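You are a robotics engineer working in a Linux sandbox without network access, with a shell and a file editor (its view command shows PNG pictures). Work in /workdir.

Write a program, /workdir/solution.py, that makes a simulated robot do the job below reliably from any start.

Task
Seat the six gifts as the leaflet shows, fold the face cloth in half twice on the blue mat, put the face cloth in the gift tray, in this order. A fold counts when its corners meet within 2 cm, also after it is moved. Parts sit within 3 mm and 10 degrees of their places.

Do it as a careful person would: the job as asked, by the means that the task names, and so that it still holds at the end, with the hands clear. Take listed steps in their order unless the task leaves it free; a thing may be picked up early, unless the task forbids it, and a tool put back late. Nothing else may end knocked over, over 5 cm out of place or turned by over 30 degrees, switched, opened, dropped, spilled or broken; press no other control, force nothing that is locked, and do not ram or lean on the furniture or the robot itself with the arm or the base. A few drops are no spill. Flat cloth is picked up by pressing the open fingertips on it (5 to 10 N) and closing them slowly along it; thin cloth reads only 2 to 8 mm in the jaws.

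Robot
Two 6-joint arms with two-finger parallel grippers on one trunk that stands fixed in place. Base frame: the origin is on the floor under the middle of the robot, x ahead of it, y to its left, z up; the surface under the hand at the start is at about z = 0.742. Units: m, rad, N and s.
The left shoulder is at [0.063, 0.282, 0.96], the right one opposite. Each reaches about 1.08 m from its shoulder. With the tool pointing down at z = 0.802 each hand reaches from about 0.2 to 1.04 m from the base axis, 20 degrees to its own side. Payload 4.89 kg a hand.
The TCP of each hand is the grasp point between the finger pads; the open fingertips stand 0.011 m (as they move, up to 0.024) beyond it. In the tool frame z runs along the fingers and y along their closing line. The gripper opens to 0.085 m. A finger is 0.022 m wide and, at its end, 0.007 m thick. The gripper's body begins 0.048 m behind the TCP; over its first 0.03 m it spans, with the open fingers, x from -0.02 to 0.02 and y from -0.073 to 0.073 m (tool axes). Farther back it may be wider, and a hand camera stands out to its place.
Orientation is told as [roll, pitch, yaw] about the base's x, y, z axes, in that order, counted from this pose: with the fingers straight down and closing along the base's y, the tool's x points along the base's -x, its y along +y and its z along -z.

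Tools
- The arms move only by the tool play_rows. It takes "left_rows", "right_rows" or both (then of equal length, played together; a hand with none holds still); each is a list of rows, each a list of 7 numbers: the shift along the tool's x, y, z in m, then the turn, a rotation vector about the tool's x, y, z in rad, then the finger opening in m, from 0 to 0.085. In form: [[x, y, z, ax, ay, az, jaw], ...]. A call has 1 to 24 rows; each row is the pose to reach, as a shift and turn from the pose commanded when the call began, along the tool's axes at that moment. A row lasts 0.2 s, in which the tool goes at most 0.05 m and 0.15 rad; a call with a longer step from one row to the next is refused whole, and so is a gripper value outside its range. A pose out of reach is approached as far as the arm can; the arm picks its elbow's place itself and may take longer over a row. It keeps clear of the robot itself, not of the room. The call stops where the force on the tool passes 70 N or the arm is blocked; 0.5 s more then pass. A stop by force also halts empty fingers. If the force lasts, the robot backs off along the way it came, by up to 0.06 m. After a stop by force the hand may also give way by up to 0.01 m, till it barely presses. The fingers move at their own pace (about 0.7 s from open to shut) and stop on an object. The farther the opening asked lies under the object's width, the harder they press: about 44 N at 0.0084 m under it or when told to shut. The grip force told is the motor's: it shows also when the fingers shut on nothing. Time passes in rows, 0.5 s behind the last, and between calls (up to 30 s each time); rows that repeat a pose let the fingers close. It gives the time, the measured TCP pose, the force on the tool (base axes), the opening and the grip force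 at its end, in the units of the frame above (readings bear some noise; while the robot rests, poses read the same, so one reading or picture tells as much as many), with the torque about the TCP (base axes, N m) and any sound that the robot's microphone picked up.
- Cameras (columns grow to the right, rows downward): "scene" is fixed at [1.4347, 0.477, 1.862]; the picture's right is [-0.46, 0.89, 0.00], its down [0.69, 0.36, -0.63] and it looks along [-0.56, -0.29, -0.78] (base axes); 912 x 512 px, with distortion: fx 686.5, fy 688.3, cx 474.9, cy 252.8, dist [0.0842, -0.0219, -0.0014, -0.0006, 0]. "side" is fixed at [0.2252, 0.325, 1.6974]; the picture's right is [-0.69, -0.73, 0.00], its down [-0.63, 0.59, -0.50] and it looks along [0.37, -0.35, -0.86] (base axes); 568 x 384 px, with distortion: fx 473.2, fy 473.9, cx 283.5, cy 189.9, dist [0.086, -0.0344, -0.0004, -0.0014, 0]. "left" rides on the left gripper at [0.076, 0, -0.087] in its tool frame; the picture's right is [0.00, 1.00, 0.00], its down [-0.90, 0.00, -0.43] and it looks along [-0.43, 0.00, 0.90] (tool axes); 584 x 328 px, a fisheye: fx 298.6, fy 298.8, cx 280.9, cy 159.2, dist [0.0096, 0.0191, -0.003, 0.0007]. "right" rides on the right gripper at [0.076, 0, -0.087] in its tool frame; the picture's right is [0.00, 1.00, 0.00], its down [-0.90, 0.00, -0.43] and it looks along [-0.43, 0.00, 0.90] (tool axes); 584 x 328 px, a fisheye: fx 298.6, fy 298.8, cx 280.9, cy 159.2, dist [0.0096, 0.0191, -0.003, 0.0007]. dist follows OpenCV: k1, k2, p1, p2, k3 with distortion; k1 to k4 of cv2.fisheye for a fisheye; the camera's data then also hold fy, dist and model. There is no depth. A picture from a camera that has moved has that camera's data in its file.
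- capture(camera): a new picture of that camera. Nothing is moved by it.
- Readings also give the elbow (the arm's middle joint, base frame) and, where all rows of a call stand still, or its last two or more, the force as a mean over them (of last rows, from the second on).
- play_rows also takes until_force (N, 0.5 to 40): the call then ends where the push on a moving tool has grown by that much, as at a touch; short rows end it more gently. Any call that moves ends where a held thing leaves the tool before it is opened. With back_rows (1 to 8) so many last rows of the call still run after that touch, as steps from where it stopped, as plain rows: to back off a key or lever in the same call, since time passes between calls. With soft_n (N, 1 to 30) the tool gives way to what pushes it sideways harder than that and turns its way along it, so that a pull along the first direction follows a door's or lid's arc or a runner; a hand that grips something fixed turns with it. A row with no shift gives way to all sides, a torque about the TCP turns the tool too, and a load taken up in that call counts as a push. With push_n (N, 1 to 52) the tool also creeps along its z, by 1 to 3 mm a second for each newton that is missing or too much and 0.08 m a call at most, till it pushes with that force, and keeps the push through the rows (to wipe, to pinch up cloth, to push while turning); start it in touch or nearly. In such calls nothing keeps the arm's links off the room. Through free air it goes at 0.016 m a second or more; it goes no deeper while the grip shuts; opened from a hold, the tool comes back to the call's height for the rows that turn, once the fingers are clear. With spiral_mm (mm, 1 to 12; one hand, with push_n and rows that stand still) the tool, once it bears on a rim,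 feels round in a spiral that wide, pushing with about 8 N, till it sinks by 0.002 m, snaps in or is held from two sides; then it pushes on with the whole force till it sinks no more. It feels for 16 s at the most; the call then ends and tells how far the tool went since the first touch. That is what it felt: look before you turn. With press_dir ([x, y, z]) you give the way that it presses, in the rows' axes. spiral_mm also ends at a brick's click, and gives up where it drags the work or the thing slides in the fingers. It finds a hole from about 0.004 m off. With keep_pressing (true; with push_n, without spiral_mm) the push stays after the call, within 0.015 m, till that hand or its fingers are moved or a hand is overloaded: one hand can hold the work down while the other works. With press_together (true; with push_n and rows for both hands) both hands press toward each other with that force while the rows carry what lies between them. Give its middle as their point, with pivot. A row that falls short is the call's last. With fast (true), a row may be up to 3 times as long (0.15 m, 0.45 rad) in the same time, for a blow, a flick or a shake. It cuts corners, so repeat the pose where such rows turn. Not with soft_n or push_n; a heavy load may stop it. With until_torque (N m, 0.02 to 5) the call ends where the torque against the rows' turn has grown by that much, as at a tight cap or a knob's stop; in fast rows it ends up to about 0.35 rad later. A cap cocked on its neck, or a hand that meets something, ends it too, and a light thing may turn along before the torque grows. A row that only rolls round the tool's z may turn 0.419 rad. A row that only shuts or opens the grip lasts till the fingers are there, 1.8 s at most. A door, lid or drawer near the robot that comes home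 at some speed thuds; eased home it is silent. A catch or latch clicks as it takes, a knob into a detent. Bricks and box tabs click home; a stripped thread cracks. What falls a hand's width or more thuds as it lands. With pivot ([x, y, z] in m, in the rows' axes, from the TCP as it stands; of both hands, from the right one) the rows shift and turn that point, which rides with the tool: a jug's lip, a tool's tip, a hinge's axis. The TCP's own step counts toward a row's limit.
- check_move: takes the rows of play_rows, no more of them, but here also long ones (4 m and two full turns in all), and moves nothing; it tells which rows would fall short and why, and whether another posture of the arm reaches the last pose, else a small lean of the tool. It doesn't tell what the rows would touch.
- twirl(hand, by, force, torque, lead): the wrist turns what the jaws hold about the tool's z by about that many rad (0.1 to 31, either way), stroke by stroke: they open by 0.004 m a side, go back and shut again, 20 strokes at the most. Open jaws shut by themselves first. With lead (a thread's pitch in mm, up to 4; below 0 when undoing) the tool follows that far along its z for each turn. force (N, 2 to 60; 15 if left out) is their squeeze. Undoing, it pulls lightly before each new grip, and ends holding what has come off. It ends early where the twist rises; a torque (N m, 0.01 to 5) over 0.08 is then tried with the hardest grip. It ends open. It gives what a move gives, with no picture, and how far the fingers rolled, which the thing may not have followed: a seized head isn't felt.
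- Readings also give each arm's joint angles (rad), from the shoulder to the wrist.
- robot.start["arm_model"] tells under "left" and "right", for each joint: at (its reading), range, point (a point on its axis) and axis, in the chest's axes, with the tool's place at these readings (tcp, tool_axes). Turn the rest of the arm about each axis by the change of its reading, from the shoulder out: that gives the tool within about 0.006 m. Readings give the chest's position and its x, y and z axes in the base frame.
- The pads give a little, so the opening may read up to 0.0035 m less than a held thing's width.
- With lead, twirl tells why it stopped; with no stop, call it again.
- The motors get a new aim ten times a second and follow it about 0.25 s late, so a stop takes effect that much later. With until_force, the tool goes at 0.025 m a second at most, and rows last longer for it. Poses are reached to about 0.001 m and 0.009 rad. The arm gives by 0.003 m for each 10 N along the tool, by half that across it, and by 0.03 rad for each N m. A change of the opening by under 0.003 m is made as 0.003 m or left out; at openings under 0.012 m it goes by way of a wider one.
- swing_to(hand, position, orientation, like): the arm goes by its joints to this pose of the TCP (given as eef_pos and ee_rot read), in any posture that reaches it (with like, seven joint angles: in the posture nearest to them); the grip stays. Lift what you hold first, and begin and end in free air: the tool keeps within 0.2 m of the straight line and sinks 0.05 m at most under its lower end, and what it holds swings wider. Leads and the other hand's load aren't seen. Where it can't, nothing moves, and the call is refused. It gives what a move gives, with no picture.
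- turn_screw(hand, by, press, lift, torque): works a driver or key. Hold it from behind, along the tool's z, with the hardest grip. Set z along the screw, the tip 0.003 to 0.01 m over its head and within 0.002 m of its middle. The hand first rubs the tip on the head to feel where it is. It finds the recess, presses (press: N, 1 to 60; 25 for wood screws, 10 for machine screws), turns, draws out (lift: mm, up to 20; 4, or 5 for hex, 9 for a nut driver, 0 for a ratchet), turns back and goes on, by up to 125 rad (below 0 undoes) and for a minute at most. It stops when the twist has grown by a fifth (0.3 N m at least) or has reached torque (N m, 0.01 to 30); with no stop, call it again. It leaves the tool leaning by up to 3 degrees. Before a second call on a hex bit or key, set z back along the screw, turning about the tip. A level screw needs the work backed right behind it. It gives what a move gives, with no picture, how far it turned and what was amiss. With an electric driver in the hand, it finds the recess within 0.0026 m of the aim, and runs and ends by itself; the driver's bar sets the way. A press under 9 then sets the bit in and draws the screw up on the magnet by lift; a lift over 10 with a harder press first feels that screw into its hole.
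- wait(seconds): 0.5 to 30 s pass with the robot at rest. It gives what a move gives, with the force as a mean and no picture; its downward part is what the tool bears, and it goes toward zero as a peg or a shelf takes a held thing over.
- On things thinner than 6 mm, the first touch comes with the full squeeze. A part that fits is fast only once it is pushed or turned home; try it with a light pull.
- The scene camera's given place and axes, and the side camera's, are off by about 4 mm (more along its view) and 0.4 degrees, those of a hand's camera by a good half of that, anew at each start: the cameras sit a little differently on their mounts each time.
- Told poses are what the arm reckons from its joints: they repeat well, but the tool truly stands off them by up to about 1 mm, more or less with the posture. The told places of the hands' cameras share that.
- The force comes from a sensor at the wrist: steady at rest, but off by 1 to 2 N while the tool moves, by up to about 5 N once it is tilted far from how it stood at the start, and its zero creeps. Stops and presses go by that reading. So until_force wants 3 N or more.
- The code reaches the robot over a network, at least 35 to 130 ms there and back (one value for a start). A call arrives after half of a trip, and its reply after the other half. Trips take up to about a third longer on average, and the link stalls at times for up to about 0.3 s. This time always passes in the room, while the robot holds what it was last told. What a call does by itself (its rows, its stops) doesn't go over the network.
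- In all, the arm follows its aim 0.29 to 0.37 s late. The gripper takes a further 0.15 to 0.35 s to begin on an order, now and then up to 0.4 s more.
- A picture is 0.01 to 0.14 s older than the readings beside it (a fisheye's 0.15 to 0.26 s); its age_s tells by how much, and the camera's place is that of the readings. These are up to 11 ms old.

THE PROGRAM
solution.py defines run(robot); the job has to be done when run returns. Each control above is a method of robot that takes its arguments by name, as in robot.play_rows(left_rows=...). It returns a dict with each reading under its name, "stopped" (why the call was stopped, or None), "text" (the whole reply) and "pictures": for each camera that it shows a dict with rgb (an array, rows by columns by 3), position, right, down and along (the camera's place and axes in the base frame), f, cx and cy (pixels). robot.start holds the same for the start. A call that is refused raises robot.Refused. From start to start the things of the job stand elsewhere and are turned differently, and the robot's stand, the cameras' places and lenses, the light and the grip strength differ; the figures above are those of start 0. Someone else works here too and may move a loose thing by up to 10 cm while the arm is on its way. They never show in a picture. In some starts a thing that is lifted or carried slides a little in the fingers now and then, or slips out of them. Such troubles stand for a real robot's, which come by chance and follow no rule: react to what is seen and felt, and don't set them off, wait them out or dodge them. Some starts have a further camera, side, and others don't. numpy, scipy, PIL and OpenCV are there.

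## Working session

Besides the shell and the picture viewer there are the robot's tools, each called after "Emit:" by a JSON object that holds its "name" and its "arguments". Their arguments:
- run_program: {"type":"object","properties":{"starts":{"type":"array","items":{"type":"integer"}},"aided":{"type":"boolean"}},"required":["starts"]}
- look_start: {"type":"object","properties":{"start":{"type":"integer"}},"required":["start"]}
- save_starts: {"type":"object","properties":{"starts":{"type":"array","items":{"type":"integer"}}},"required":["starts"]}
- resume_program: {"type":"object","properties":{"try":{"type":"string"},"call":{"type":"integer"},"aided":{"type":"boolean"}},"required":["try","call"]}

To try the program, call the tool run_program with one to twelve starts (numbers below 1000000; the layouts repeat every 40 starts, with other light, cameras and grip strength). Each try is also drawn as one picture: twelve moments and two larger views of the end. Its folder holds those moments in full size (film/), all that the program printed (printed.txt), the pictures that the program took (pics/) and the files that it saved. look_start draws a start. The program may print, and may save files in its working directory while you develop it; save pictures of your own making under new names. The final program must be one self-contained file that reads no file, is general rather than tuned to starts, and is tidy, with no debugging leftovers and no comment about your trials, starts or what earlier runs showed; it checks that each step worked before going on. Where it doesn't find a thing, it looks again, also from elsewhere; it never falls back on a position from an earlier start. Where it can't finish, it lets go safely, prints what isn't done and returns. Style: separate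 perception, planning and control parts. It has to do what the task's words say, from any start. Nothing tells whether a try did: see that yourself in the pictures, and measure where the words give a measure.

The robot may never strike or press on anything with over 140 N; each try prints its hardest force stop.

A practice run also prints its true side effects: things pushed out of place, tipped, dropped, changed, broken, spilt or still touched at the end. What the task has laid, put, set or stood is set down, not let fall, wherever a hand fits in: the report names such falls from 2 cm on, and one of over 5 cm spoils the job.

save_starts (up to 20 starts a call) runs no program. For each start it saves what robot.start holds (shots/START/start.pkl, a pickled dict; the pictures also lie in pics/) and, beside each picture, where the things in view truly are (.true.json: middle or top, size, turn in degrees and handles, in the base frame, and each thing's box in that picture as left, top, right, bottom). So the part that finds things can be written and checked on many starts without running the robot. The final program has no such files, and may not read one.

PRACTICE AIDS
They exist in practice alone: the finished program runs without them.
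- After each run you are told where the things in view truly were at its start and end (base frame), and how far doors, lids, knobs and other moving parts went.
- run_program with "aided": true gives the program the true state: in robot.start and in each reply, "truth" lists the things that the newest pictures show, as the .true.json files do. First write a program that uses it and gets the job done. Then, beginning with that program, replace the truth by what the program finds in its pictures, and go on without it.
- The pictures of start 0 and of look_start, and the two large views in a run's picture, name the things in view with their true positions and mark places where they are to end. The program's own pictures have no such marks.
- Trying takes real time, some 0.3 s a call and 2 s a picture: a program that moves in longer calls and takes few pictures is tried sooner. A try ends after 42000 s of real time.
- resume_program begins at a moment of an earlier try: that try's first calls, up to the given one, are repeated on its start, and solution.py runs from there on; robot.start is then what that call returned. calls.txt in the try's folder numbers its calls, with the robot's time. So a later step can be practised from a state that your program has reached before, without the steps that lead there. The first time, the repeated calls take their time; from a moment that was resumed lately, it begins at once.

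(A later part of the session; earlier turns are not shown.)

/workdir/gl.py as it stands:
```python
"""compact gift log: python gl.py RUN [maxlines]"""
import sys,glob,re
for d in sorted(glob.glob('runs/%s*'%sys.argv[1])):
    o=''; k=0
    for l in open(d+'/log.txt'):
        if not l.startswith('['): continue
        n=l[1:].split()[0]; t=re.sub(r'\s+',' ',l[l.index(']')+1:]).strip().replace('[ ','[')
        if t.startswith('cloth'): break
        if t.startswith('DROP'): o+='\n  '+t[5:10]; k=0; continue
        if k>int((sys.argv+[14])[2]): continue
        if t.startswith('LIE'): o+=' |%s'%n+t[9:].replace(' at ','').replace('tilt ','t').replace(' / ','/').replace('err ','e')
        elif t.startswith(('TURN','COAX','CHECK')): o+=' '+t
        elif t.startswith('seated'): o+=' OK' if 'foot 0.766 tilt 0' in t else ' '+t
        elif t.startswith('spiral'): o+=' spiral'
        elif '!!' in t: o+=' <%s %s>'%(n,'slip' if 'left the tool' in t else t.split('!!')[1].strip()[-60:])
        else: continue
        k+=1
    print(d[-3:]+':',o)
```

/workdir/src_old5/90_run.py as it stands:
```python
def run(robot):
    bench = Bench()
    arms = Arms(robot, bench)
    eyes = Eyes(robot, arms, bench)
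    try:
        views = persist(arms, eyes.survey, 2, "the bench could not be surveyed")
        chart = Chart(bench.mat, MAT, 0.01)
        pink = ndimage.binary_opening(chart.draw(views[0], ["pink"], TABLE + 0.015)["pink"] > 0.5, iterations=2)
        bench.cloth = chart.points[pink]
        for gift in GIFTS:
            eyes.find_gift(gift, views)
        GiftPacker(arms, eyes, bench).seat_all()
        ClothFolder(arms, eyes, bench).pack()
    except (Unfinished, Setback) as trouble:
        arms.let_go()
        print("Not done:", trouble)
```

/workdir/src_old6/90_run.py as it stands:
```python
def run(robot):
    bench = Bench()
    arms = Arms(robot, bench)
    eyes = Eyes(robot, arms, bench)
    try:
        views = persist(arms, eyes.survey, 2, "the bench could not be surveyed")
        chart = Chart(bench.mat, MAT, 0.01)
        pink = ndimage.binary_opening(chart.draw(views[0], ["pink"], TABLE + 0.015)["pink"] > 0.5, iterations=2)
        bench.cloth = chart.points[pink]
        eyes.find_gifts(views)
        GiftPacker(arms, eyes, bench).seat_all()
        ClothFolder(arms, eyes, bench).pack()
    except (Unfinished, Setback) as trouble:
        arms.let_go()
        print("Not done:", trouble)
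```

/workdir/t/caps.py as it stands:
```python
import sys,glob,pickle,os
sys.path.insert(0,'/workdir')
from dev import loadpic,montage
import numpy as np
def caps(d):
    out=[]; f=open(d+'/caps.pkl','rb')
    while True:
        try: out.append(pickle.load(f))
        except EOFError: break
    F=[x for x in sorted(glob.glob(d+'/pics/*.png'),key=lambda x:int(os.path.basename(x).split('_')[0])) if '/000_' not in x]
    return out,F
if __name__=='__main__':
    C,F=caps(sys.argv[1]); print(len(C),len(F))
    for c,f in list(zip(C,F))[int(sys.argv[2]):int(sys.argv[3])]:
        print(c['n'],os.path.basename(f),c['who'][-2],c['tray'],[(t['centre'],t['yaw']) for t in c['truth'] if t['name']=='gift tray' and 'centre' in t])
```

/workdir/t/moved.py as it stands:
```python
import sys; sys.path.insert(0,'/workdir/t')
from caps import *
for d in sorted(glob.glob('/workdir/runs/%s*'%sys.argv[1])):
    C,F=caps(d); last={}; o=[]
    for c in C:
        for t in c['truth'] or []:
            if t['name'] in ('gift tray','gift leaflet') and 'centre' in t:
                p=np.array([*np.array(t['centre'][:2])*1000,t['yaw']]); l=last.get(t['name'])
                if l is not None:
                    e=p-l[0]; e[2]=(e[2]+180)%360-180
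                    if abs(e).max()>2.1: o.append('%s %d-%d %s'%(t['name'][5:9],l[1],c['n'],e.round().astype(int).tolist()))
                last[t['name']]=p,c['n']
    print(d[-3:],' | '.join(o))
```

```bash
cd /workdir && python cl.py 058 2>&1 | head -200
```

```text
414:  .25p .54pp .56pp .68pp .98u12ss 1.u8
  [195] sl 0.0 0.0ss .54 F1m[8 7] n F1m[9 8] F1s[14 1] g15s .27
    [244] F2 u [0 14 13 -2] v [0 2 0 -5] z [4 9 14 23] S17.0 g17
      [250] mat u [14 13 -2] v [2 0 -5] z [4 9 14 23] S17 xx--xs .25
      [265] end u [8 10 -6] v [4 6 3] z [7 12 18 25] S16
      [272] pat u [8 10 -6] v [4 5 4] z [7 12 18 25] S16 F [2.6] wall [22 48]
      [282] tray u [8 10 -6] v [4 5 4] z [7 12 18 25] S16 xxxxx
      [290] jog1 22 u [2 1 -8] v [-1 -2 6] z [8 13 23 28] S13 F [1.6, 0.9] wall [-1 3]
      [298] jog2 u [0 -1 -9] v [-1 -2 10] z [8 13 21 38] S15 F [1.6, 1.0] wall [-1 -1]
      [306] back u [5 6 -9] v [3 5 10] z [7 12 18 27] S16 F [2.8, 4.4] wall [17 26]
      [316] tray2 u [5 6 -9] v [3 5 10] z [7 12 18 27] S16 xxxxx
  DONE min 25
   <316 again> .27p .34pp <348 a hand fell short right(row 2: the arm would mee> .56pp .91u23ss 1.u14ss 1.u6
  [403] sl 0.0 0.0ss .53 F1m[13 -2] F1s[9 -5] n F1s[9 -6] g14s .27
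    [449] F2 u [0 8 10 -3] v [0 -4 -4 -3] z [3 7 12 22] S13.6 g13
      [455] mat u [8 10 -3] v [-4 -4 -3] z [3 7 12 22] S14 xx--xs .25
      [470] end u [14 15 2] v [-4 -3 -4] z [9 8 17 26] S15
      [477] pat u [14 13 -1] v [-3 -2 -1] z [8 10 18 25] S15 F [1.6] wall [17 48]
      [487] tray u [14 13 -1] v [-3 -2 -1] z [8 10 18 25] S15 xxxxx
      [495] jog1 22 u [8 7 -3] v [-4 -5 -1] z [10 10 23 30] S11 F [1.9, 0.8] wall [-1 2]
      [503] jog2 u [4 4 -2] v [-6 -9 0] z [9 9 21 38] S10 F [0.6, 0.9] wall [-1 0]
      [511] back u [11 11 -2] v [-4 -4 0] z [8 12 19 27] S13 F [1.8, 2.2] wall [17 26]
      [521] tray2 u [11 11 -2] v [-4 -4 0] z [8 12 19 27] S13 xxxxx
  DONE min 46
   <521 again> .28p .28p .39pp <564 a hand fell short right(row 2: the arm would mee> .34pp <584 a hand fell short right(row 2: the arm would mee> .49pp <604 a hand fell short right(row 2: the arm would mee> .67pp .85gg 1.u5
  [645] sl 0.0 0.0ss .55 F1m[11 8] n F1m[11 1] F1s[10 -2] g14s .28
    [694] F2 u [0 10 8 -5] v [0 -1 1 1] z [3 8 14 21] S15.1 g17
      [700] mat u [10 8 -5] v [-1 1 1] z [3 8 14 21] S15 xx--xs .24
      [715] end u [4 6 -4] v [1 -2 -4] z [9 15 22 29] S11
      [722] pat u [4 6 -5] v [2 -1 -2] z [8 14 19 25] S11 F [1.9] wall [26 45]
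      [732] tray u [4 6 -5] v [2 -1 -2] z [8 14 19 25] S11 xxxxx
      [740] jog1 19 u [3 3 -5] v [1 -4 -1] z [10 19 29 31] S8 F [4.8, 5.6] wall [-1 -1]
      [748] jog2 u [0 0 -5] v [0 -4 0] z [7 19 30 34] S6 F [3.6, 2.5] wall [-1 -1]
      [756] back u [4 5 -5] v [2 0 1] z [7 13 19 24] S10 F [3.4, 3.8] wall [19 26]
      [766] tray2 u [4 5 -5] v [2 0 1] z [7 13 19 24] S10 xxxxx
  DONE min 71
   real 4258
415:  .25p .43pp .67pp .68pp .64pg .42pg .81gg 1.u5
  [281] sl 0.0 0.0ss .54 F1m[19 -6] n F1m[11 -2] F1s[8 -10] n F1s[9 -6] n F1s[10 -2] g12s .28
    [355] F2 u [0 8 13 -1] v [0 -2 -6 -1] z [3 11 15 24] S14.9 g14
      [362] mat u [8 13 -1] v [-2 -6 -1] z [3 11 15 24] S15 xx-x-s .26
      [378] end u [11 13 -2] v [-3 -5 -4] z [7 16 21 31] S15
      [385] pat u [12 14 0] v [-3 -6 -5] z [7 13 19 29] S15 F [2.0] wall [27 39]
      [394] tray u [12 14 0] v [-3 -6 -5] z [7 13 19 29] S15 xxx-x
      [403] jog1 19 u [7 7 -2] v [-2 -9 -2] z [7 18 22 32] S11 F [2.3, 3.3] wall [0 -1]
      [411] jog2 u [7 7 2] v [-2 -9 -1] z [7 18 22 37] S11 F [2.4, 2.6] wall [0 -1]
      [419] back u [10 11 4] v [-3 -8 -1] z [7 13 19 31] S14 F [1.9, 3.2] wall [24 25]
      [426] tray2 u [10 11 4] v [-3 -8 -1] z [7 13 19 31] S14 xx--x
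  DONE min 32
   <426 again> .29p .45pp .34pp .90u22ss 1.u7
  [495] sl 0.0 0.0ss .53 F1m[14 7] n F1m[14 5] F1s[12 0] g15s .27
    [548] F2 u [0 11 8 -2] v [0 1 2 -1] z [3 10 15 24] S13.2 g16
      [555] mat u [11 8 -2] v [1 2 -1] z [3 10 15 24] S13 xx-x-s .26
      [571] end u [13 6 -5] v [-1 1 3] z [7 13 18 29] S18
      [578] pat u [13 5 -6] v [-2 0 2] z [7 14 19 29] S19 F [2.9] wall [20 42]
      [587] tray u [13 5 -6] v [-2 0 2] z [7 14 19 29] S19 xxx-x
      [596] jog1 19 u [2 3 -6] v [-11 3 5] z [7 20 29 32] S18 F [2.5, 3.4] wall [0 4]
      [604] jog2 u [-1 0 -6] v [-12 2 8] z [7 28 37 39] S21 F [1.9, 3.5] wall [0 0]
      [612] back u [12 7 -3] v [-6 1 5] z [7 16 23 29] S19 F [2.5, 1.1] wall [10 27]
      [619] tray2 u [12 7 -3] v [-6 1 5] z [7 16 23 29] S19 xx--x
  DONE min 48
   <619 again> .28p .50p .61pg .99gg 1.u5
  [691] sl 0.0 0.0ss .54 F1m[11 7] n F1m[12 -2] F1s[13 -3] g14s .27
    [743] F2 u [0 14 7 1] v [0 -2 5 1] z [3 9 16 24] S14.0 g16
      [750] mat u [14 7 1] v [-2 5 1] z [3 9 16 24] S14 xx-x-s .24
      [766] end u [8 11 5] v [0 5 3] z [8 9 24 31] S12
      [773] pat u [11 12 6] v [0 5 4] z [7 10 17 24] S13 F [3.8] wall [29 48]
      [780] tray u [11 12 6] v [0 5 4] z [7 10 17 24] S13 xx--x
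      [789] jog1 22 u [11 12 5] v [1 5 4] z [7 10 17 24] S13 F [2.2, 1.7] wall [2 -1]
      [797] jog2 u [8 8 6] v [0 3 4] z [8 12 23 31] S9 F [1.7, 1.7] wall [1 -1]
      [805] back u [10 13 5] v [2 5 4] z [7 10 19 25] S14 F [3.6, 3.8] wall [22 28]
      [812] tray2 u [10 13 5] v [2 5 4] z [7 10 19 25] S14 xx--x
  DONE min 64
   real 3869
417:  .25p .55pp .85gg .89gg 1.u7
  [228] sl 0.0 0.0ss .52 F1m[17 -5] n F1m[17 5] F1s[13 -4] g15s .28
    [280] F2 u [0 12 9 0] v [0 -4 2 -5] z [3 10 13 25] S12.4 g15
      [290] mat u [12 9 0] v [-4 2 -5] z [3 10 13 25] S12 xxxxxs .26
      [306] end u [13 9 -7] v [-2 11 11] z [13 16 25 37] S24
      [313] pat u [13 9 -8] v [-4 10 13] z [7 9 13 24] S27 F [3.1] wall [23 32]
      [324] tray u [13 9 -8] v [-4 10 13] z [7 9 13 24] S27 xxxxx
      [333] jog1 22 u [1 4 -6] v [-10 11 18] z [7 11 18 35] S28 F [0.9, 1.1] wall [0 4]
      [341] jog2 u [0 3 -5] v [-7 13 22] z [7 10 18 37] S30 F [0.4, 0.4] wall [0 0]
      [349] back u [7 5 -7] v [-10 9 16] z [7 7 9 25] S29 F [1.9, 2.4] wall [13 26]
      [358] tray2 u [7 5 -7] v [-10 9 16] z [7 7 9 25] S29 xxx-x
  DONE min 24
   <358 again> .28p .53pp 1.u11ss 1.u7
  [407] sl 0.0 0.0ss .54 F1m[11 7] F1s[13 -1] g13s .27
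    [447] F2 u [0 13 11 -4] v [0 1 -3 -7] z [3 10 16 25] S19.2 g19
      [457] mat u [13 11 -4] v [1 -3 -7] z [3 10 16 25] S19 xxxxxs .24
      [474] end u [6 3 -9] v [5 2 -1] z [7 17 22 32] S17
      [481] pat u [6 4 -9] v [6 3 1] z [7 16 21 27] S16 F [3.3] wall [32 37]
      [492] tray u [6 4 -9] v [6 3 1] z [7 16 21 27] S16 xxxxx
      [501] jog1 19 u [0 0 -8] v [-1 2 0] z [7 20 31 34] S9 F [3.4, 3.4] wall [0 4]
      [509] jog2 u [-1 0 -5] v [-3 1 5] z [7 22 33 38] S9 F [3.1, 2.6] wall [1 1]
      [517] back u [4 5 -5] v [4 4 6] z [7 15 22 27] S10 F [3.2, 3.3] wall [20 26]
      [528] tray2 u [4 5 -5] v [4 4 6] z [7 15 22 27] S10 xxxxx
  DONE min 39
   <528 again> .26p .53pp 1.u8
  [561] sl 0.0 0.0ss .54 F1m[12 5] n F1m[13 2] F1s[13 -7] n F1s[11 -7] g13s .27
    [622] F2 u [0 11 13 0] v [0 -4 -10 -7] z [3 13 16 22] S16.1 g14
      [632] mat u [11 13 0] v [-4 -10 -7] z [3 13 16 22] S16 xxxxxs .26
      [649] end u [11 13 -1] v [-5 -11 -5] z [7 10 18 27] S17
      [656] pat u [11 12 -3] v [-5 -10 -2] z [7 10 16 24] S16 F [4.0] wall [18 45]
      [667] tray u [11 12 -3] v [-5 -10 -2] z [7 10 16 24] S16 xxxxx
      [676] jog1 22 u [6 5 -4] v [-7 -14 2] z [7 16 19 24] S18 F [2.1, 1.6] wall [0 1]
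      [684] jog2 u [2 1 -2] v [-11 -17 0] z [7 17 19 31] S17 F [1.9, 2.2] wall [0 0]
      [692] back u [8 9 -5] v [-5 -12 1] z [7 15 19 24] S19 F [4.6, 5.2] wall [16 28]
      [701] tray2 u [8 9 -5] v [-5 -12 1] z [7 15 19 24] S19 xxx-x
  DONE min 52
   <701 again> .28p .27p .45pp .52pp .77gg 1.u4
  [782] sl 0.0 0.0ss .54 F1m[14 0] F1s[11 0] g14s .27
    [820] F2 u [0 10 7 -1] v [0 1 3 0] z [3 9 14 25] S11.2 g12
      [830] mat u [10 7 -1] v [1 3 0] z [3 9 14 25] S11 xxxxxs .25
      [847] end u [13 14 5] v [-1 -1 -1] z [7 14 20 32] S14
      [854] pat u [14 15 5] v [0 0 0] z [7 11 16 27] S15 F [3.8] wall [30 42]
      [865] tray u [14 15 5] v [0 0 0] z [7 11 16 27] S15 xxxxx
      [874] jog1 22 u [11 11 2] v [-1 0 0] z [7 13 19 29] S11 F [1.4, 1.3] wall [0 2]
      [882] jog2 u [9 9 3] v [-2 -2 1] z [7 13 19 35] S9 F [1.6, 1.0] wall [0 1]
      [890] back u [12 12 3] v [-3 -2 3] z [7 13 19 31] S12 F [2.2, 3.0] wall [24 27]
      [901] tray2 u [12 12 3] v [-3 -2 3] z [7 13 19 31] S12 xxxxx
  DONE min 70
   real 4216
419:  .25p .64pp 1.u6
  [226] sl 0.0 0.0ss .54 F1m[13 27] n F1m[10 22] n F1m[10 20] F1s[8 3] g10s .27
    [289] F2 u [0 8 14 -1] v [0 2 -1 -22] z [3 7 17 23] S25.6 n
    [299] F2 u [0 5 9 -4] v [0 21 20 4] z [3 3 15 25] S22.2 <299 its corners lie 22 mm apart> .29p .36pp .42pg .97u25ss 1.u7
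  [372] sl 0.0 0.0ss .52 F1m[14 6] n F1m[10 -3] F1s[8 -1] g11s .26
    [419] F2 u [0 4 4 -8] v [0 -2 3 3] z [3 8 13 29] S12.4 g14
      [429] mat u [4 4 -8] v [-2 3 3] z [3 8 13 29] S12 xxxxxs .24
      [444] end u [3 10 -2] v [-4 3 0] z [23 26 35 50] S13
      [452] pat u [5 14 3] v [-2 3 3] z [13 17 21 38] S14 F [4.6] wall [19 49]
      [463] tray u [5 14 3] v [-2 3 3] z [13 17 21 38] S14 xxxxx
      [472] jog1 19 u [4 11 1] v [1 6 7] z [9 15 23 31] S12 F [4.1, 5.7] wall [-1 1]
      [480] jog2 u [3 9 -5] v [2 5 9] z [9 14 24 42] S14 F [3.4, 3.0] wall [-1 0]
      [488] back u [4 12 3] v [1 5 12] z [7 12 16 29] S13 F [7.7, 9.6] wall [22 22]
      [499] tray2 u [4 12 3] v [1 5 12] z [7 12 16 29] S13 xxxxx
  DONE min 34
   <499 again> .27p .30p .57p .56pp .55pg .51pp .59pg .90gg 1.u6
  [635] sl 0.0 0.0ss .54 F1m[12 7] n F1m[12 3] F1s[9 3] g11s .27
    [689] F2 u [0 6 8 -7] v [0 4 4 2] z [3 9 14 25] S15.0 n
    [700] F2 u [0 7 14 -1] v [0 3 2 1] z [3 9 13 26] S15.0 g16
      [708] mat u [7 14 -1] v [3 2 1] z [3 9 13 26] S15 xxxx-s .25
      [725] end u [4 4 -7] v [10 15 10] z [7 17 22 35] S16
      [732] pat u [4 4 -8] v [11 16 11] z [7 13 18 30] S16 F [3.2] wall [30 34]
      [743] tray u [4 4 -8] v [11 16 11] z [7 13 18 30] S16 xxxxx
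      [752] jog1 22 u [1 1 -7] v [10 15 12] z [7 14 19 31] S15 F [1.6, 1.1] wall [-1 0]
      [760] jog2 u [2 2 -3] v [10 15 16] z [7 14 19 34] S16 F [-0.7, -0.1] wall [-1 0]
      [768] back u [4 5 -4] v [9 14 16] z [7 13 18 28] S16 F [1.9, 2.4] wall [23 25]
      [779] tray2 u [4 5 -4] v [9 14 16] z [7 13 18 28] S16 xxxxx
  DONE min 60
   real 3602
420:  .26p .46pg 1.u23ss 1.u5
  [165] sl 0.0 0.0ss .54 F1m[17 -11] n F1m[7 -3] n F1m[9 0] F1s[-1 -8] n F1s[7 -3] g10s .27
    [234] F2 u [0 7 4 -8] v [0 -4 2 -1] z [3 8 12 28] S15.0 top err [-2 6] outer err [-1 2]  n
    [245] F2 u [0 7 4 -1] v [0 -4 3 -9] z [3 8 11 25] S12.6 n
    [255] F2 u [0 7 1 -5] v [0 -4 6 -1] z [3 8 9 25] S12.2 g15
      [265] mat u [7 1 -5] v [-4 6 -1] z [3 8 9 25] S12 xxxxxs .25
      [280] end u [9 7 -4] v [-2 6 2] z [7 12 14 29] S13
      [287] pat u [8 7 -5] v [-2 6 3] z [7 12 14 30] S13 F [2.7] wall [25 41]
      [297] tray u [8 7 -5] v [-2 6 3] z [7 12 14 30] S13 xxxxx
      [305] jog1 22 u [2 4 -6] v [-5 5 4] z [7 12 15 33] S12 F [1.1, 1.2] wall [1 1]
      [313] jog2 u [1 2 -3] v [-7 3 2] z [7 12 15 35] S10 F [0.9, 0.8] wall [1 1]
      [321] back u [6 5 -3] v [-4 5 4] z [7 11 14 32] S11 F [2.3, 3.8] wall [24 25]
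      [331] tray2 u [6 5 -3] v [-4 5 4] z [7 11 14 32] S11 xxxxx
  DONE min 21
   <331 again> .28p .29p .53p .54pp .46pp .48pp .54pp .61pp .82gg 1.u6
  [474] sl 0.0 0.0ss .54 F1m[16 -7] n F1m[14 -1] F1s[6 -10] n F1s[11 -5] g14s .27
    [533] F2 u [0 8 9 -2] v [0 -5 -4 -1] z [3 7 12 22] S11.2 g14
      [543] mat u [8 9 -2] v [-5 -4 -1] z [3 7 12 22] S11 xxxxxs .25
      [558] end u [4 8 -3] v [1 2 3] z [15 21 28 34] S11
      [566] pat u [5 10 -3] v [0 2 5] z [12 18 23 29] S14 F [3.0] wall [23 42]
      [576] tray u [5 10 -3] v [0 2 5] z [12 18 23 29] S14 xxxxx
      [584] jog1 19 u [6 7 -2] v [0 -2 7] z [12 18 24 30] S13 F [3.7, 3.6] wall [0 0]
      [592] jog2 u [2 1 -4] v [-2 -10 6] z [13 20 29 28] S17 F [2.8, 4.0] wall [0 0]
      [600] back u [5 10 -5] v [-1 -1 11] z [12 18 23 28] S19 F [3.7, 5.5] wall [16 25]
      [610] tray2 u [5 10 -5] v [-1 -1 11] z [12 18 23 28] S19 xxxxx
  DONE min 48
   <610 again> .28p .28p .36p .44pp 1.u21ss 1.u4
  [687] sl 0.0 0.0ss .54 F1m[15 1] F1s[11 -12] n F1s[9 -3] g17s .27
    [736] F2 u [0 8 10 1] v [0 -3 0 -2] z [3 7 12 26] S10.0 g10
      [746] mat u [8 10 1] v [-3 0 -2] z [3 7 12 26] S10 xxxxxs .27
      [761] end u [6 11 -2] v [1 5 3] z [7 12 17 25] S13
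      [769] pat u [6 11 -3] v [1 5 4] z [7 12 18 28] S14 F [1.7] wall [15 47]
      [779] tray u [6 11 -3] v [1 5 4] z [7 12 18 28] S14 xxxxx
      [787] jog1 19 u [4 5 -3] v [-1 -6 5] z [7 12 19 28] S14 F [3.4, 3.2] wall [0 1]
      [795] jog2 u [1 2 -3] v [-3 -8 4] z [7 12 19 28] S13 F [2.9, 2.7] wall [0 0]
      [803] back u [3 7 -5] v [-1 0 5] z [7 12 18 30] S13 F [2.6, 2.8] wall [20 27]
      [813] tray2 u [3 7 -5] v [-1 0 5] z [7 12 18 30] S13 xxxxx
  DONE min 67
   real 4006
421:  .24p .55pp .87gg 1.u6
  [211] sl 0.15 0.0ss .54 F1m[16 2] F1s[9 -4] g17s .27
    [247] F2 u [0 8 11 -6] v [0 0 -6 -2] z [4 12 20 26] S16.8 g16
      [253] mat u [8 11 -6] v [0 -6 -2] z [4 12 20 26] S17 x--x-s .26
      [270] end u [6 6 -8] v [8 6 6] z [7 20 26 34] S14
      [278] pat u [6 8 -7] v [4 2 4] z [7 13 18 25] S15 F [3.1] wall [40 22]
      [290] tray u [6 8 -7] v [4 2 4] z [7 13 18 25] S15 xxxxx
      [298] jog1 22 u [3 3 -7] v [4 2 6] z [7 17 22 32] S11 F [1.4, 0.7] wall [1 2]
      [306] jog2 u [2 2 -2] v [3 1 6] z [7 16 22 30] S6 F [1.7, 1.2] wall [1 1]
```

```bash
cd /workdir && cat exp/c3.py && python gl.py 058 | tail -30 && python t/moved.py 058
```

```text
T0=time.time(); MINUTES=75
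def uvb(q):
    u,v=unit(q[0]-q[3]+q[1]-q[2]),q[0]-q[1]; return np.array([u,leftward(u)*np.sign(leftward(u)@v)]).T
def tell(tag,q,*x):
    K=KK(); P=K[:,:2]; a=(P-P[0])@uvb(q); log('X',tag,'u',mm(a[1:,0]),'v',mm(a[1:,1]),'z',mm(K[:,2]-TABLE),'S%.0f'%(norm(P[:,None]-P).max()*1000),*x); ev('tell',tag=tag,K=K,quad=q.copy())
def shots(s,q,l,tag):
    c=at_height(KK()[:,:2].mean(0),TABLE+.004*l); inward=bisector(q,0); T=c+at_height(turned([(-.015,-.015),(.035,-.01),(-.01,.035)],inward-np.pi/4)); got=''
    for az,el in ((0,90),(0,62),(0,45),(-40,50),(40,50)):
        v=None
        for h in (.13,.16,.19):
            v=v or s.eyes.peer(T,c+at_height(-h/np.tan(np.radians(el))*direction(inward+np.radians(az)),h))
        got+='x' if v else '-'
        if v: ev('shot',tag=tag,az=az,el=el,K=KK(),quad=q.copy(),l=l,corner=c,inward=inward)
    tell(tag,q,got)
_fa=ClothFolder.fold_again
def fa(s,*a):
    r=_fa(s,*a); shots(s,r[1],4,'mat'); return r
ClothFolder.fold_again=fa
def slide(s,q,path,z,tags):
    pts=[at_height(path[0],CLOTH_HOVER)]+[at_height(p,TABLE+z) for p in path]+[at_height(path[-1],TABLE+z+.015),at_height(path[-1],TABLE+z+.03)]
    plan=min((best_hand(s.bench,Stroke('touch',k[:2],[],k[1:-2],k[-2:])) for k in ([Knot(p,bisector(q,0)+t,loose=False) for p in pts] for t in (0,np.pi/2,np.pi/4,-np.pi/4))),key=slant)
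    if plan is None: return log('X no plan',tags)
    h=list(plan.strokes)[0]; A=s.arms; W=plan.poses('take','lead','leave')[h]; A.clear_way(h,W); A.travel(h,W[0]); f0=A.force(h); s.hands.touch({h:W[:2]})
    F=[(A.force(h)-f0).round(1)]
    for w in W[3:-2]: A.move(h,w,step=.004); F.append((A.force(h)-f0).round(1))
    A.move(h,W[-2],step=.003); A.rise(h,CLOTH_HOVER); A.grip(h,OPEN); s.eyes.view(h); tell(tags,q,'F',[float(f[2]) for f in F],'wall',mm(((ST['wall']-KK()[:,:2])@ST['B']).min(0)))
def cs(s,place):
    cloth,q=s.eyes.find_folded(place,5); tell('end',q); w=direction(bisector(q,0))
    C=to_world(s.bench.tray,box(*COMPARTMENT)); C=C[norm(q[:,None]-C).argmin(1)]; B=uvb(C); ST.update(wall=C[0],B=B)
    slide(s,q,[KK()[3,:2]+.03*w],.019,'pat'); shots(s,q,5,'tray')
    z=s.random.choice([.019,.022])
    slide(s,q,[KK()[3,:2]-B@(.026,.026),C[0]-B@(.026+.008,.026+.001)],z,'jog1 %d'%(z*1000))
    slide(s,q,[KK()[3,:2]-B@(.028,.028),C[0]-B@(.028-.001,.028-.004)],z,'jog2')
    p=KK()[3,:2]-B@(.04,.04); slide(s,q,[p,p-B@(.028,.028)],.019,'back'); shots(s,q,5,'tray2')
    log('DONE min',round((time.time()-T0)/60))
    if time.time()-T0<(MINUTES-22)*60:
        K=KK()[3,:2]; s.top_corners=[Corner(K,bisector(q,0),np.pi/4,1.,True)]; raise Setback('again')
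    return q
ClothFolder.check_stowed=cs; after(ClothFolder,'check_stowed')
_fc=Eyes.find_cloth
def fc2(s,*a):
    if not a and time.time()-T0>MINUTES*60: raise Unfinished('time')
    return _fc(s,*a)
Eyes.find_cloth=fc2
414:  spiral OK OK OK OK OK spiral OK CHECK 6 []
415:  OK OK spiral OK <69 slip> |82 0.35[32 -62] 40 t14/0 e215 |103 0.82[-125 -207] 15 t0/0 e1 spiral OK OK OK CHECK 6 []
417:  OK spiral OK OK spiral OK OK <98 lt soap is not in the fingers [(0.0243, 0.2), (0.0851, 0.0)]> |113 0.42[78 -63] 36 t0/0 e1 |122 0.38[79 -61] 37 t0/0 e2 |142 0.82[-180 -135] 13 t0/0 e1 spiral OK CHECK 6 []
419:  OK <27 a finger met something> |48 0.16[-33 -145] 56 t36/0 e298 |69 0.75[-328 -145] 11 t0/0 e1 <77 slip> |90 0.14[-35 -145] 45 t16/0 e282 |112 0.73[-315 -143] 11 t0/0 e1 OK OK OK spiral OK OK CHECK 6 []
420:  OK OK spiral OK OK OK spiral OK CHECK 6 []
421:  spiral OK OK <47 slip> |72 0.28[-13 -88] 45 t114/0 e258 |93 0.85[-190 98] 15 t0/0 e2 spiral OK OK OK OK CHECK 6 []
414 tray 105-112 [-3, -3, 0]
415 
417 tray 70-77 [-4, 3, 0] | tray 152-159 [-7, -2, -1]
419 
420 tray 104-111 [5, -3, 0]
421 
```

```bash
cd /workdir && cat src/65_control_cloth.py src/90_run.py
```

```text
class ClothHands:
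    """Does strokes on the cloth."""

    def __init__(self, arms, eyes):
        self.arms, self.eyes = arms, eyes

    def handle(self, plan, cloth, pace=0.03):
        if plan is None:
            raise Setback("no hand reaches the face cloth")
        self.get_ready(plan, cloth)
        take = plan.poses("take")
        grips = {"pinch": self.pinch, "grope": self.grope, "scoop": self.scoop, "touch": self.touch}
        for kind, grip in grips.items():
            poses = {hand: take[hand] for hand, stroke in plan.strokes.items() if stroke.grip == kind}
            if poses:
                grip(poses)
        if all(stroke.lift for stroke in plan.strokes.values()):
            self.lead(plan.poses("lift"), pace)
            plan = self.pull_taut(plan) if len(take) == 2 else plan
        self.lead(plan.poses("lead"), pace)
        leave = plan.poses("leave")
        self.arms.follow({hand: poses[:1] for hand, poses in leave.items()}, step=0.003, turn=0.05)
        self.arms.follow({hand: poses[1:] for hand, poses in leave.items()}, step=0.01)
        for hand in leave:
            self.arms.rise(hand, CLOTH_HOVER)

    def get_ready(self, plan, cloth):
        """Bring the hands to the start of their strokes, and see that the cloth still lies as it did."""
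        ways = plan.poses("take", "lift", "lead", "leave")
        goals = {hand: way[0] for hand, way in ways.items()}
        for hand in goals if len(goals) == 1 else ():
            self.arms.clear_way(hand, ways[hand])
        for hand in (*goals, *goals):
            if not self.arms.is_at(hand, goals[hand]):
                self.arms.travel(hand, goals[hand])
        if not all(self.arms.is_at(*goal) for goal in goals.items()):
            raise Setback("the arms are in each other's way")
        hand = next(iter(goals))
        if not lies_as_before(self.eyes.view(hand), cloth.outline, goals[hand].position):
            raise Setback("the face cloth has moved")

    def pinch(self, take):
        """Press the open fingertips on the cloth and close them along it."""
        self.arms.follow({hand: [shifted(poses[1], UP * 0.02)] for hand, poses in take.items()}, step=0.02)
        self.arms.follow({hand: poses[1:2] for hand, poses in take.items()}, step=0.004, until_force=6)
        paths = {}
        for hand, poses in take.items():
            now, slide = self.arms.pose(hand), at_height(tips(poses[2]) - tips(poses[1]))
            paths[hand] = [Pose(now.position + t * slide, now.axes, PINCH * (1 - t))
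                           for t in np.clip(np.arange(-3, 8) / 6, 0, 1)]
        self.arms.play(paths, push_n=7)
        self.expect_cloth(take)

    def touch(self, take):
        self.arms.follow({hand: [shifted(poses[1], UP * 0.012)] for hand, poses in take.items()}, step=0.02)
        self.arms.follow({hand: poses[1:2] for hand, poses in take.items()}, step=0.003)

    def scoop(self, take):
        """Set the open fingertips down across a hem and close them along the cloth."""
        self.touch(take)
        self.close(take)

    def grope(self, take):
        """Scoop where it is not known how thick the cloth lies."""
        raised = {}
        for hand, poses in take.items():
            self.arms.move(hand, shifted(poses[1], UP * 0.025), step=0.02)
            touched = self.arms.move(hand, poses[1], step=0.004, until_force=10)
            rise = touched * (self.arms.pose(hand).position - poses[1].position) * UP
            raised[hand] = [shifted(pose, rise) for pose in poses]
        self.close(raised)

    def close(self, take):
        self.arms.play({hand: poses[2:] + poses[-1:] * 3 for hand, poses in take.items()})
        self.expect_cloth(take)

    def expect_cloth(self, hands):
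        if min(self.arms.width(hand) for hand in hands) < 0.002:
            raise Setback("the fingers did not get the face cloth")

    def lead(self, ways, pace):
        """Lead the cloth along; if it slips from one of two hands, the other still brings it down."""
        try:
            self.arms.follow(ways, step=pace)
        except Slip:
            hand = next(filter(self.arms.holds, ways), None)
            if hand is None:
                raise
            passed = norm(np.array([pose.position for pose in ways[hand]]) - self.arms.pose(hand).position).argmin()
            self.arms.follow({hand: way[passed:] for hand, way in ways.items()}, step=pace)

    def pull_taut(self, plan):
        """Part the hands until the hem between them is straight; gives the plan for that width."""
        def apart(poses):
            return norm(np.subtract(*map(tips, poses)))

        ends = {hand: poses[:1] for hand, poses in plan.poses("lead").items()}
        limits = apart(self.arms.poses().values()), apart(sum(ends.values(), []))
        with suppress(Slip):
            if all(map(self.arms.holds, HANDS)):
                self.arms.follow(ends, step=0.0015, until_force=3.5)
        share = np.interp(apart(self.arms.poses().values()) - 0.008, limits, (0, 1))
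        return plan._replace(strokes={hand: narrowed(stroke, share) for hand, stroke in plan.strokes.items()})


class ClothFolder:
    """Spreads the face cloth, folds it twice and lays it in the tray; it starts over if corners miss."""

    def __init__(self, arms, eyes, bench):
        self.arms, self.eyes, self.bench = arms, eyes, bench
        self.hands = ClothHands(arms, eyes)
        self.random = np.random.default_rng(0)
        self.top_corners = []
        self.stowed = None

    def pack(self):
        for hand in HANDS:
            persist(self.arms, partial(self.eyes.calibrate, hand), 3, "the tray could not be measured")
        persist(self.arms, self.fold_and_stow, 10, "the face cloth could not be packed")

    def fold_and_stow(self):
        """Do what is left to do, and see that the cloth lies folded in the tray."""
        place, self.stowed = self.stowed, None
        if place is None:
            cloth, plan = self.spread(*plan_workplaces(self.bench))
            cloth, strip, lower = self.fold_once(cloth, plan)
            cloth, stack = self.fold_again(cloth, strip, lower)
            place = self.stow(cloth, stack)
        self.stowed = self.check_stowed(place)

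    def spread(self, workplaces, least):
        """Lay the cloth out until it is flat where it can be folded; gives it and the plan for that."""
        relaid, last = 0, None
        for count in range(20):
            try:
                cloth = self.eyes.find_cloth()
                cloth, self.top_corners = cloth._replace(corners=self.top_corners or cloth.corners), []
                quad = open_square(cloth)
                plan = None if quad is None else plan_relaying(self.bench, quad, workplaces)
                lenience = relaid if plan else 3
                if quad is not None and unevenness(cloth.outline, quad) < 0.009 + 0.003 * lenience:
                    folding = min((plan_folding(self.bench, np.roll(quad, k, 0)) for k in range(4)), key=slant)
                    if slant(folding) < least + 0.35 + 0.5 * lenience:
                        return cloth, folding
                relaid += quad is not None
                plan = plan or plan_unfolding(self.bench, cloth, workplaces, last,
                                              lambda: self.random.normal(0, 0.02 * count))
                self.hands.handle(plan, cloth)
                self.bench.cloth, last = workplaces[0], plan
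            except Setback:
                self.arms.let_go()
        raise Setback("it could not be spread out")

    def align(self, cloth, quad, k, layers, goal):
        """Nudge the top layer's corner to a goal; gives the hems there."""
        hems = self.eyes.hems_at(quad, k, layers)
        for _ in range(3):
            miss = goal(hems) - hems.top
            plan = 0.007 < norm(miss) < 0.035 and plan_nudge(
                self.bench, hems.top + 0.038 * direction(bisector(quad, k)), 1.2 * miss, layers)
            if not plan:
                break
            self.hands.handle(plan, cloth, 0.004)
            hems = self.eyes.hems_at(quad, k, layers)
        return hems

    def expect_meeting(self, quad, *piles):
        """Each pile holds the corners that are to meet at a corner of the quad, with the top one first."""
        gap = max(norm(a - b) for pile in piles for a, b in itertools.combinations(pile, 2))
        if gap > CORNER_GAP:
            self.top_corners = [Corner(pile[0], bisector(quad, k), np.pi / 4, 1.0, True)
                                for k, pile in enumerate(piles)]
            raise Setback(f"its corners lie {1000 * gap:.0f} mm apart")

    def fold_once(self, cloth, plan):
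        """Gives the cloth, the strip that it has become, and both corners at the end that stays down."""
        bottoms = [self.eyes.hems_at(plan.strip, k, 1).outer for k in (0, 1)]
        self.hands.handle(plan.handling, cloth)
        cloth, strip = self.eyes.find_folded(plan.strip, 2)
        lead = LAYER_LEAD * unit(strip[1] - strip[0])
        piles = np.array([[self.align(cloth, strip, k, 2, lambda _: bottom + lead).top, bottom]
                          for k, bottom in enumerate(bottoms)])
        self.expect_meeting(strip, *piles)
        strip[:2] = piles.mean(1) - lead / 2
        return cloth, strip, piles[1]

    def fold_again(self, cloth, strip, lower):
        """Gives the cloth and the stack that it has become."""
        self.hands.handle(best_hand(self.bench, second_fold_stroke(strip)), cloth)
        cloth, stack = self.eyes.find_folded(stack_of(strip), 4)
        along = unit(stack[0] - stack[3])
        goal = lower.mean(0) - along * ((lower[0] - lower[1]) @ along / 2 + 0.002)
        hems = self.align(cloth, stack, 0, 4, lambda _: goal)
        self.expect_meeting(stack, [hems.top, hems.outer, *lower])
        return cloth, stack + hems.outer - stack[0]

    def stow(self, cloth, stack):
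        """Gives where the corners of the stack should then be."""
        persist(self.arms, partial(self.eyes.view_insert, HANDS, 0.0, 0.25), 3, "the tray could not be measured")
        plan = plan_stowing(self.bench, stack)
        self.hands.handle(plan and plan.handling, cloth, 0.012)
        self.bench.cloth = plan.place
        return plan.place

    def check_stowed(self, place):
        """Gives the corners of the stack, once it is seen inside the compartment with its folds kept."""
        cloth, stack = self.eyes.find_folded(place, 5)
        if self.bench.part_distance(COMPARTMENT, cloth.outline).max() > 0.006:
            raise Setback("it does not lie inside its compartment")
        back = 0.009 * unit(stack[3] - stack[0])

        def goal(hems):
            return hems.top if norm(hems.outer - hems.top) < 0.018 else hems.outer + back

        hems = self.align(cloth, stack, 0, 5, goal)
        self.expect_meeting(stack, [hems.top, hems.outer])
        return stack


def run(robot):
    bench = Bench()
    arms = Arms(robot, bench)
    eyes = Eyes(robot, arms, bench)
    packer, folder = GiftPacker(arms, eyes, bench), ClothFolder(arms, eyes, bench)
    try:
        persist(arms, eyes.survey, 3, "the bench could not be surveyed")
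        packer.seat_all()
        folder.pack()
        if not packer.all_seated():
            packer.seat_all()
            folder.pack()
        print("Done: the six gifts are seated, and the face cloth lies folded twice in the tray.")
    except Unfinished as trouble:
        print(f"Stopped: {trouble}.")
        for gift in packer.unseated():
            print(f"Not done: the {gift.name} is not seated.")
        if folder.stowed is None:
            print("Not done: the face cloth does not lie folded twice in the tray.")
    finally:
        arms.withdraw()
```

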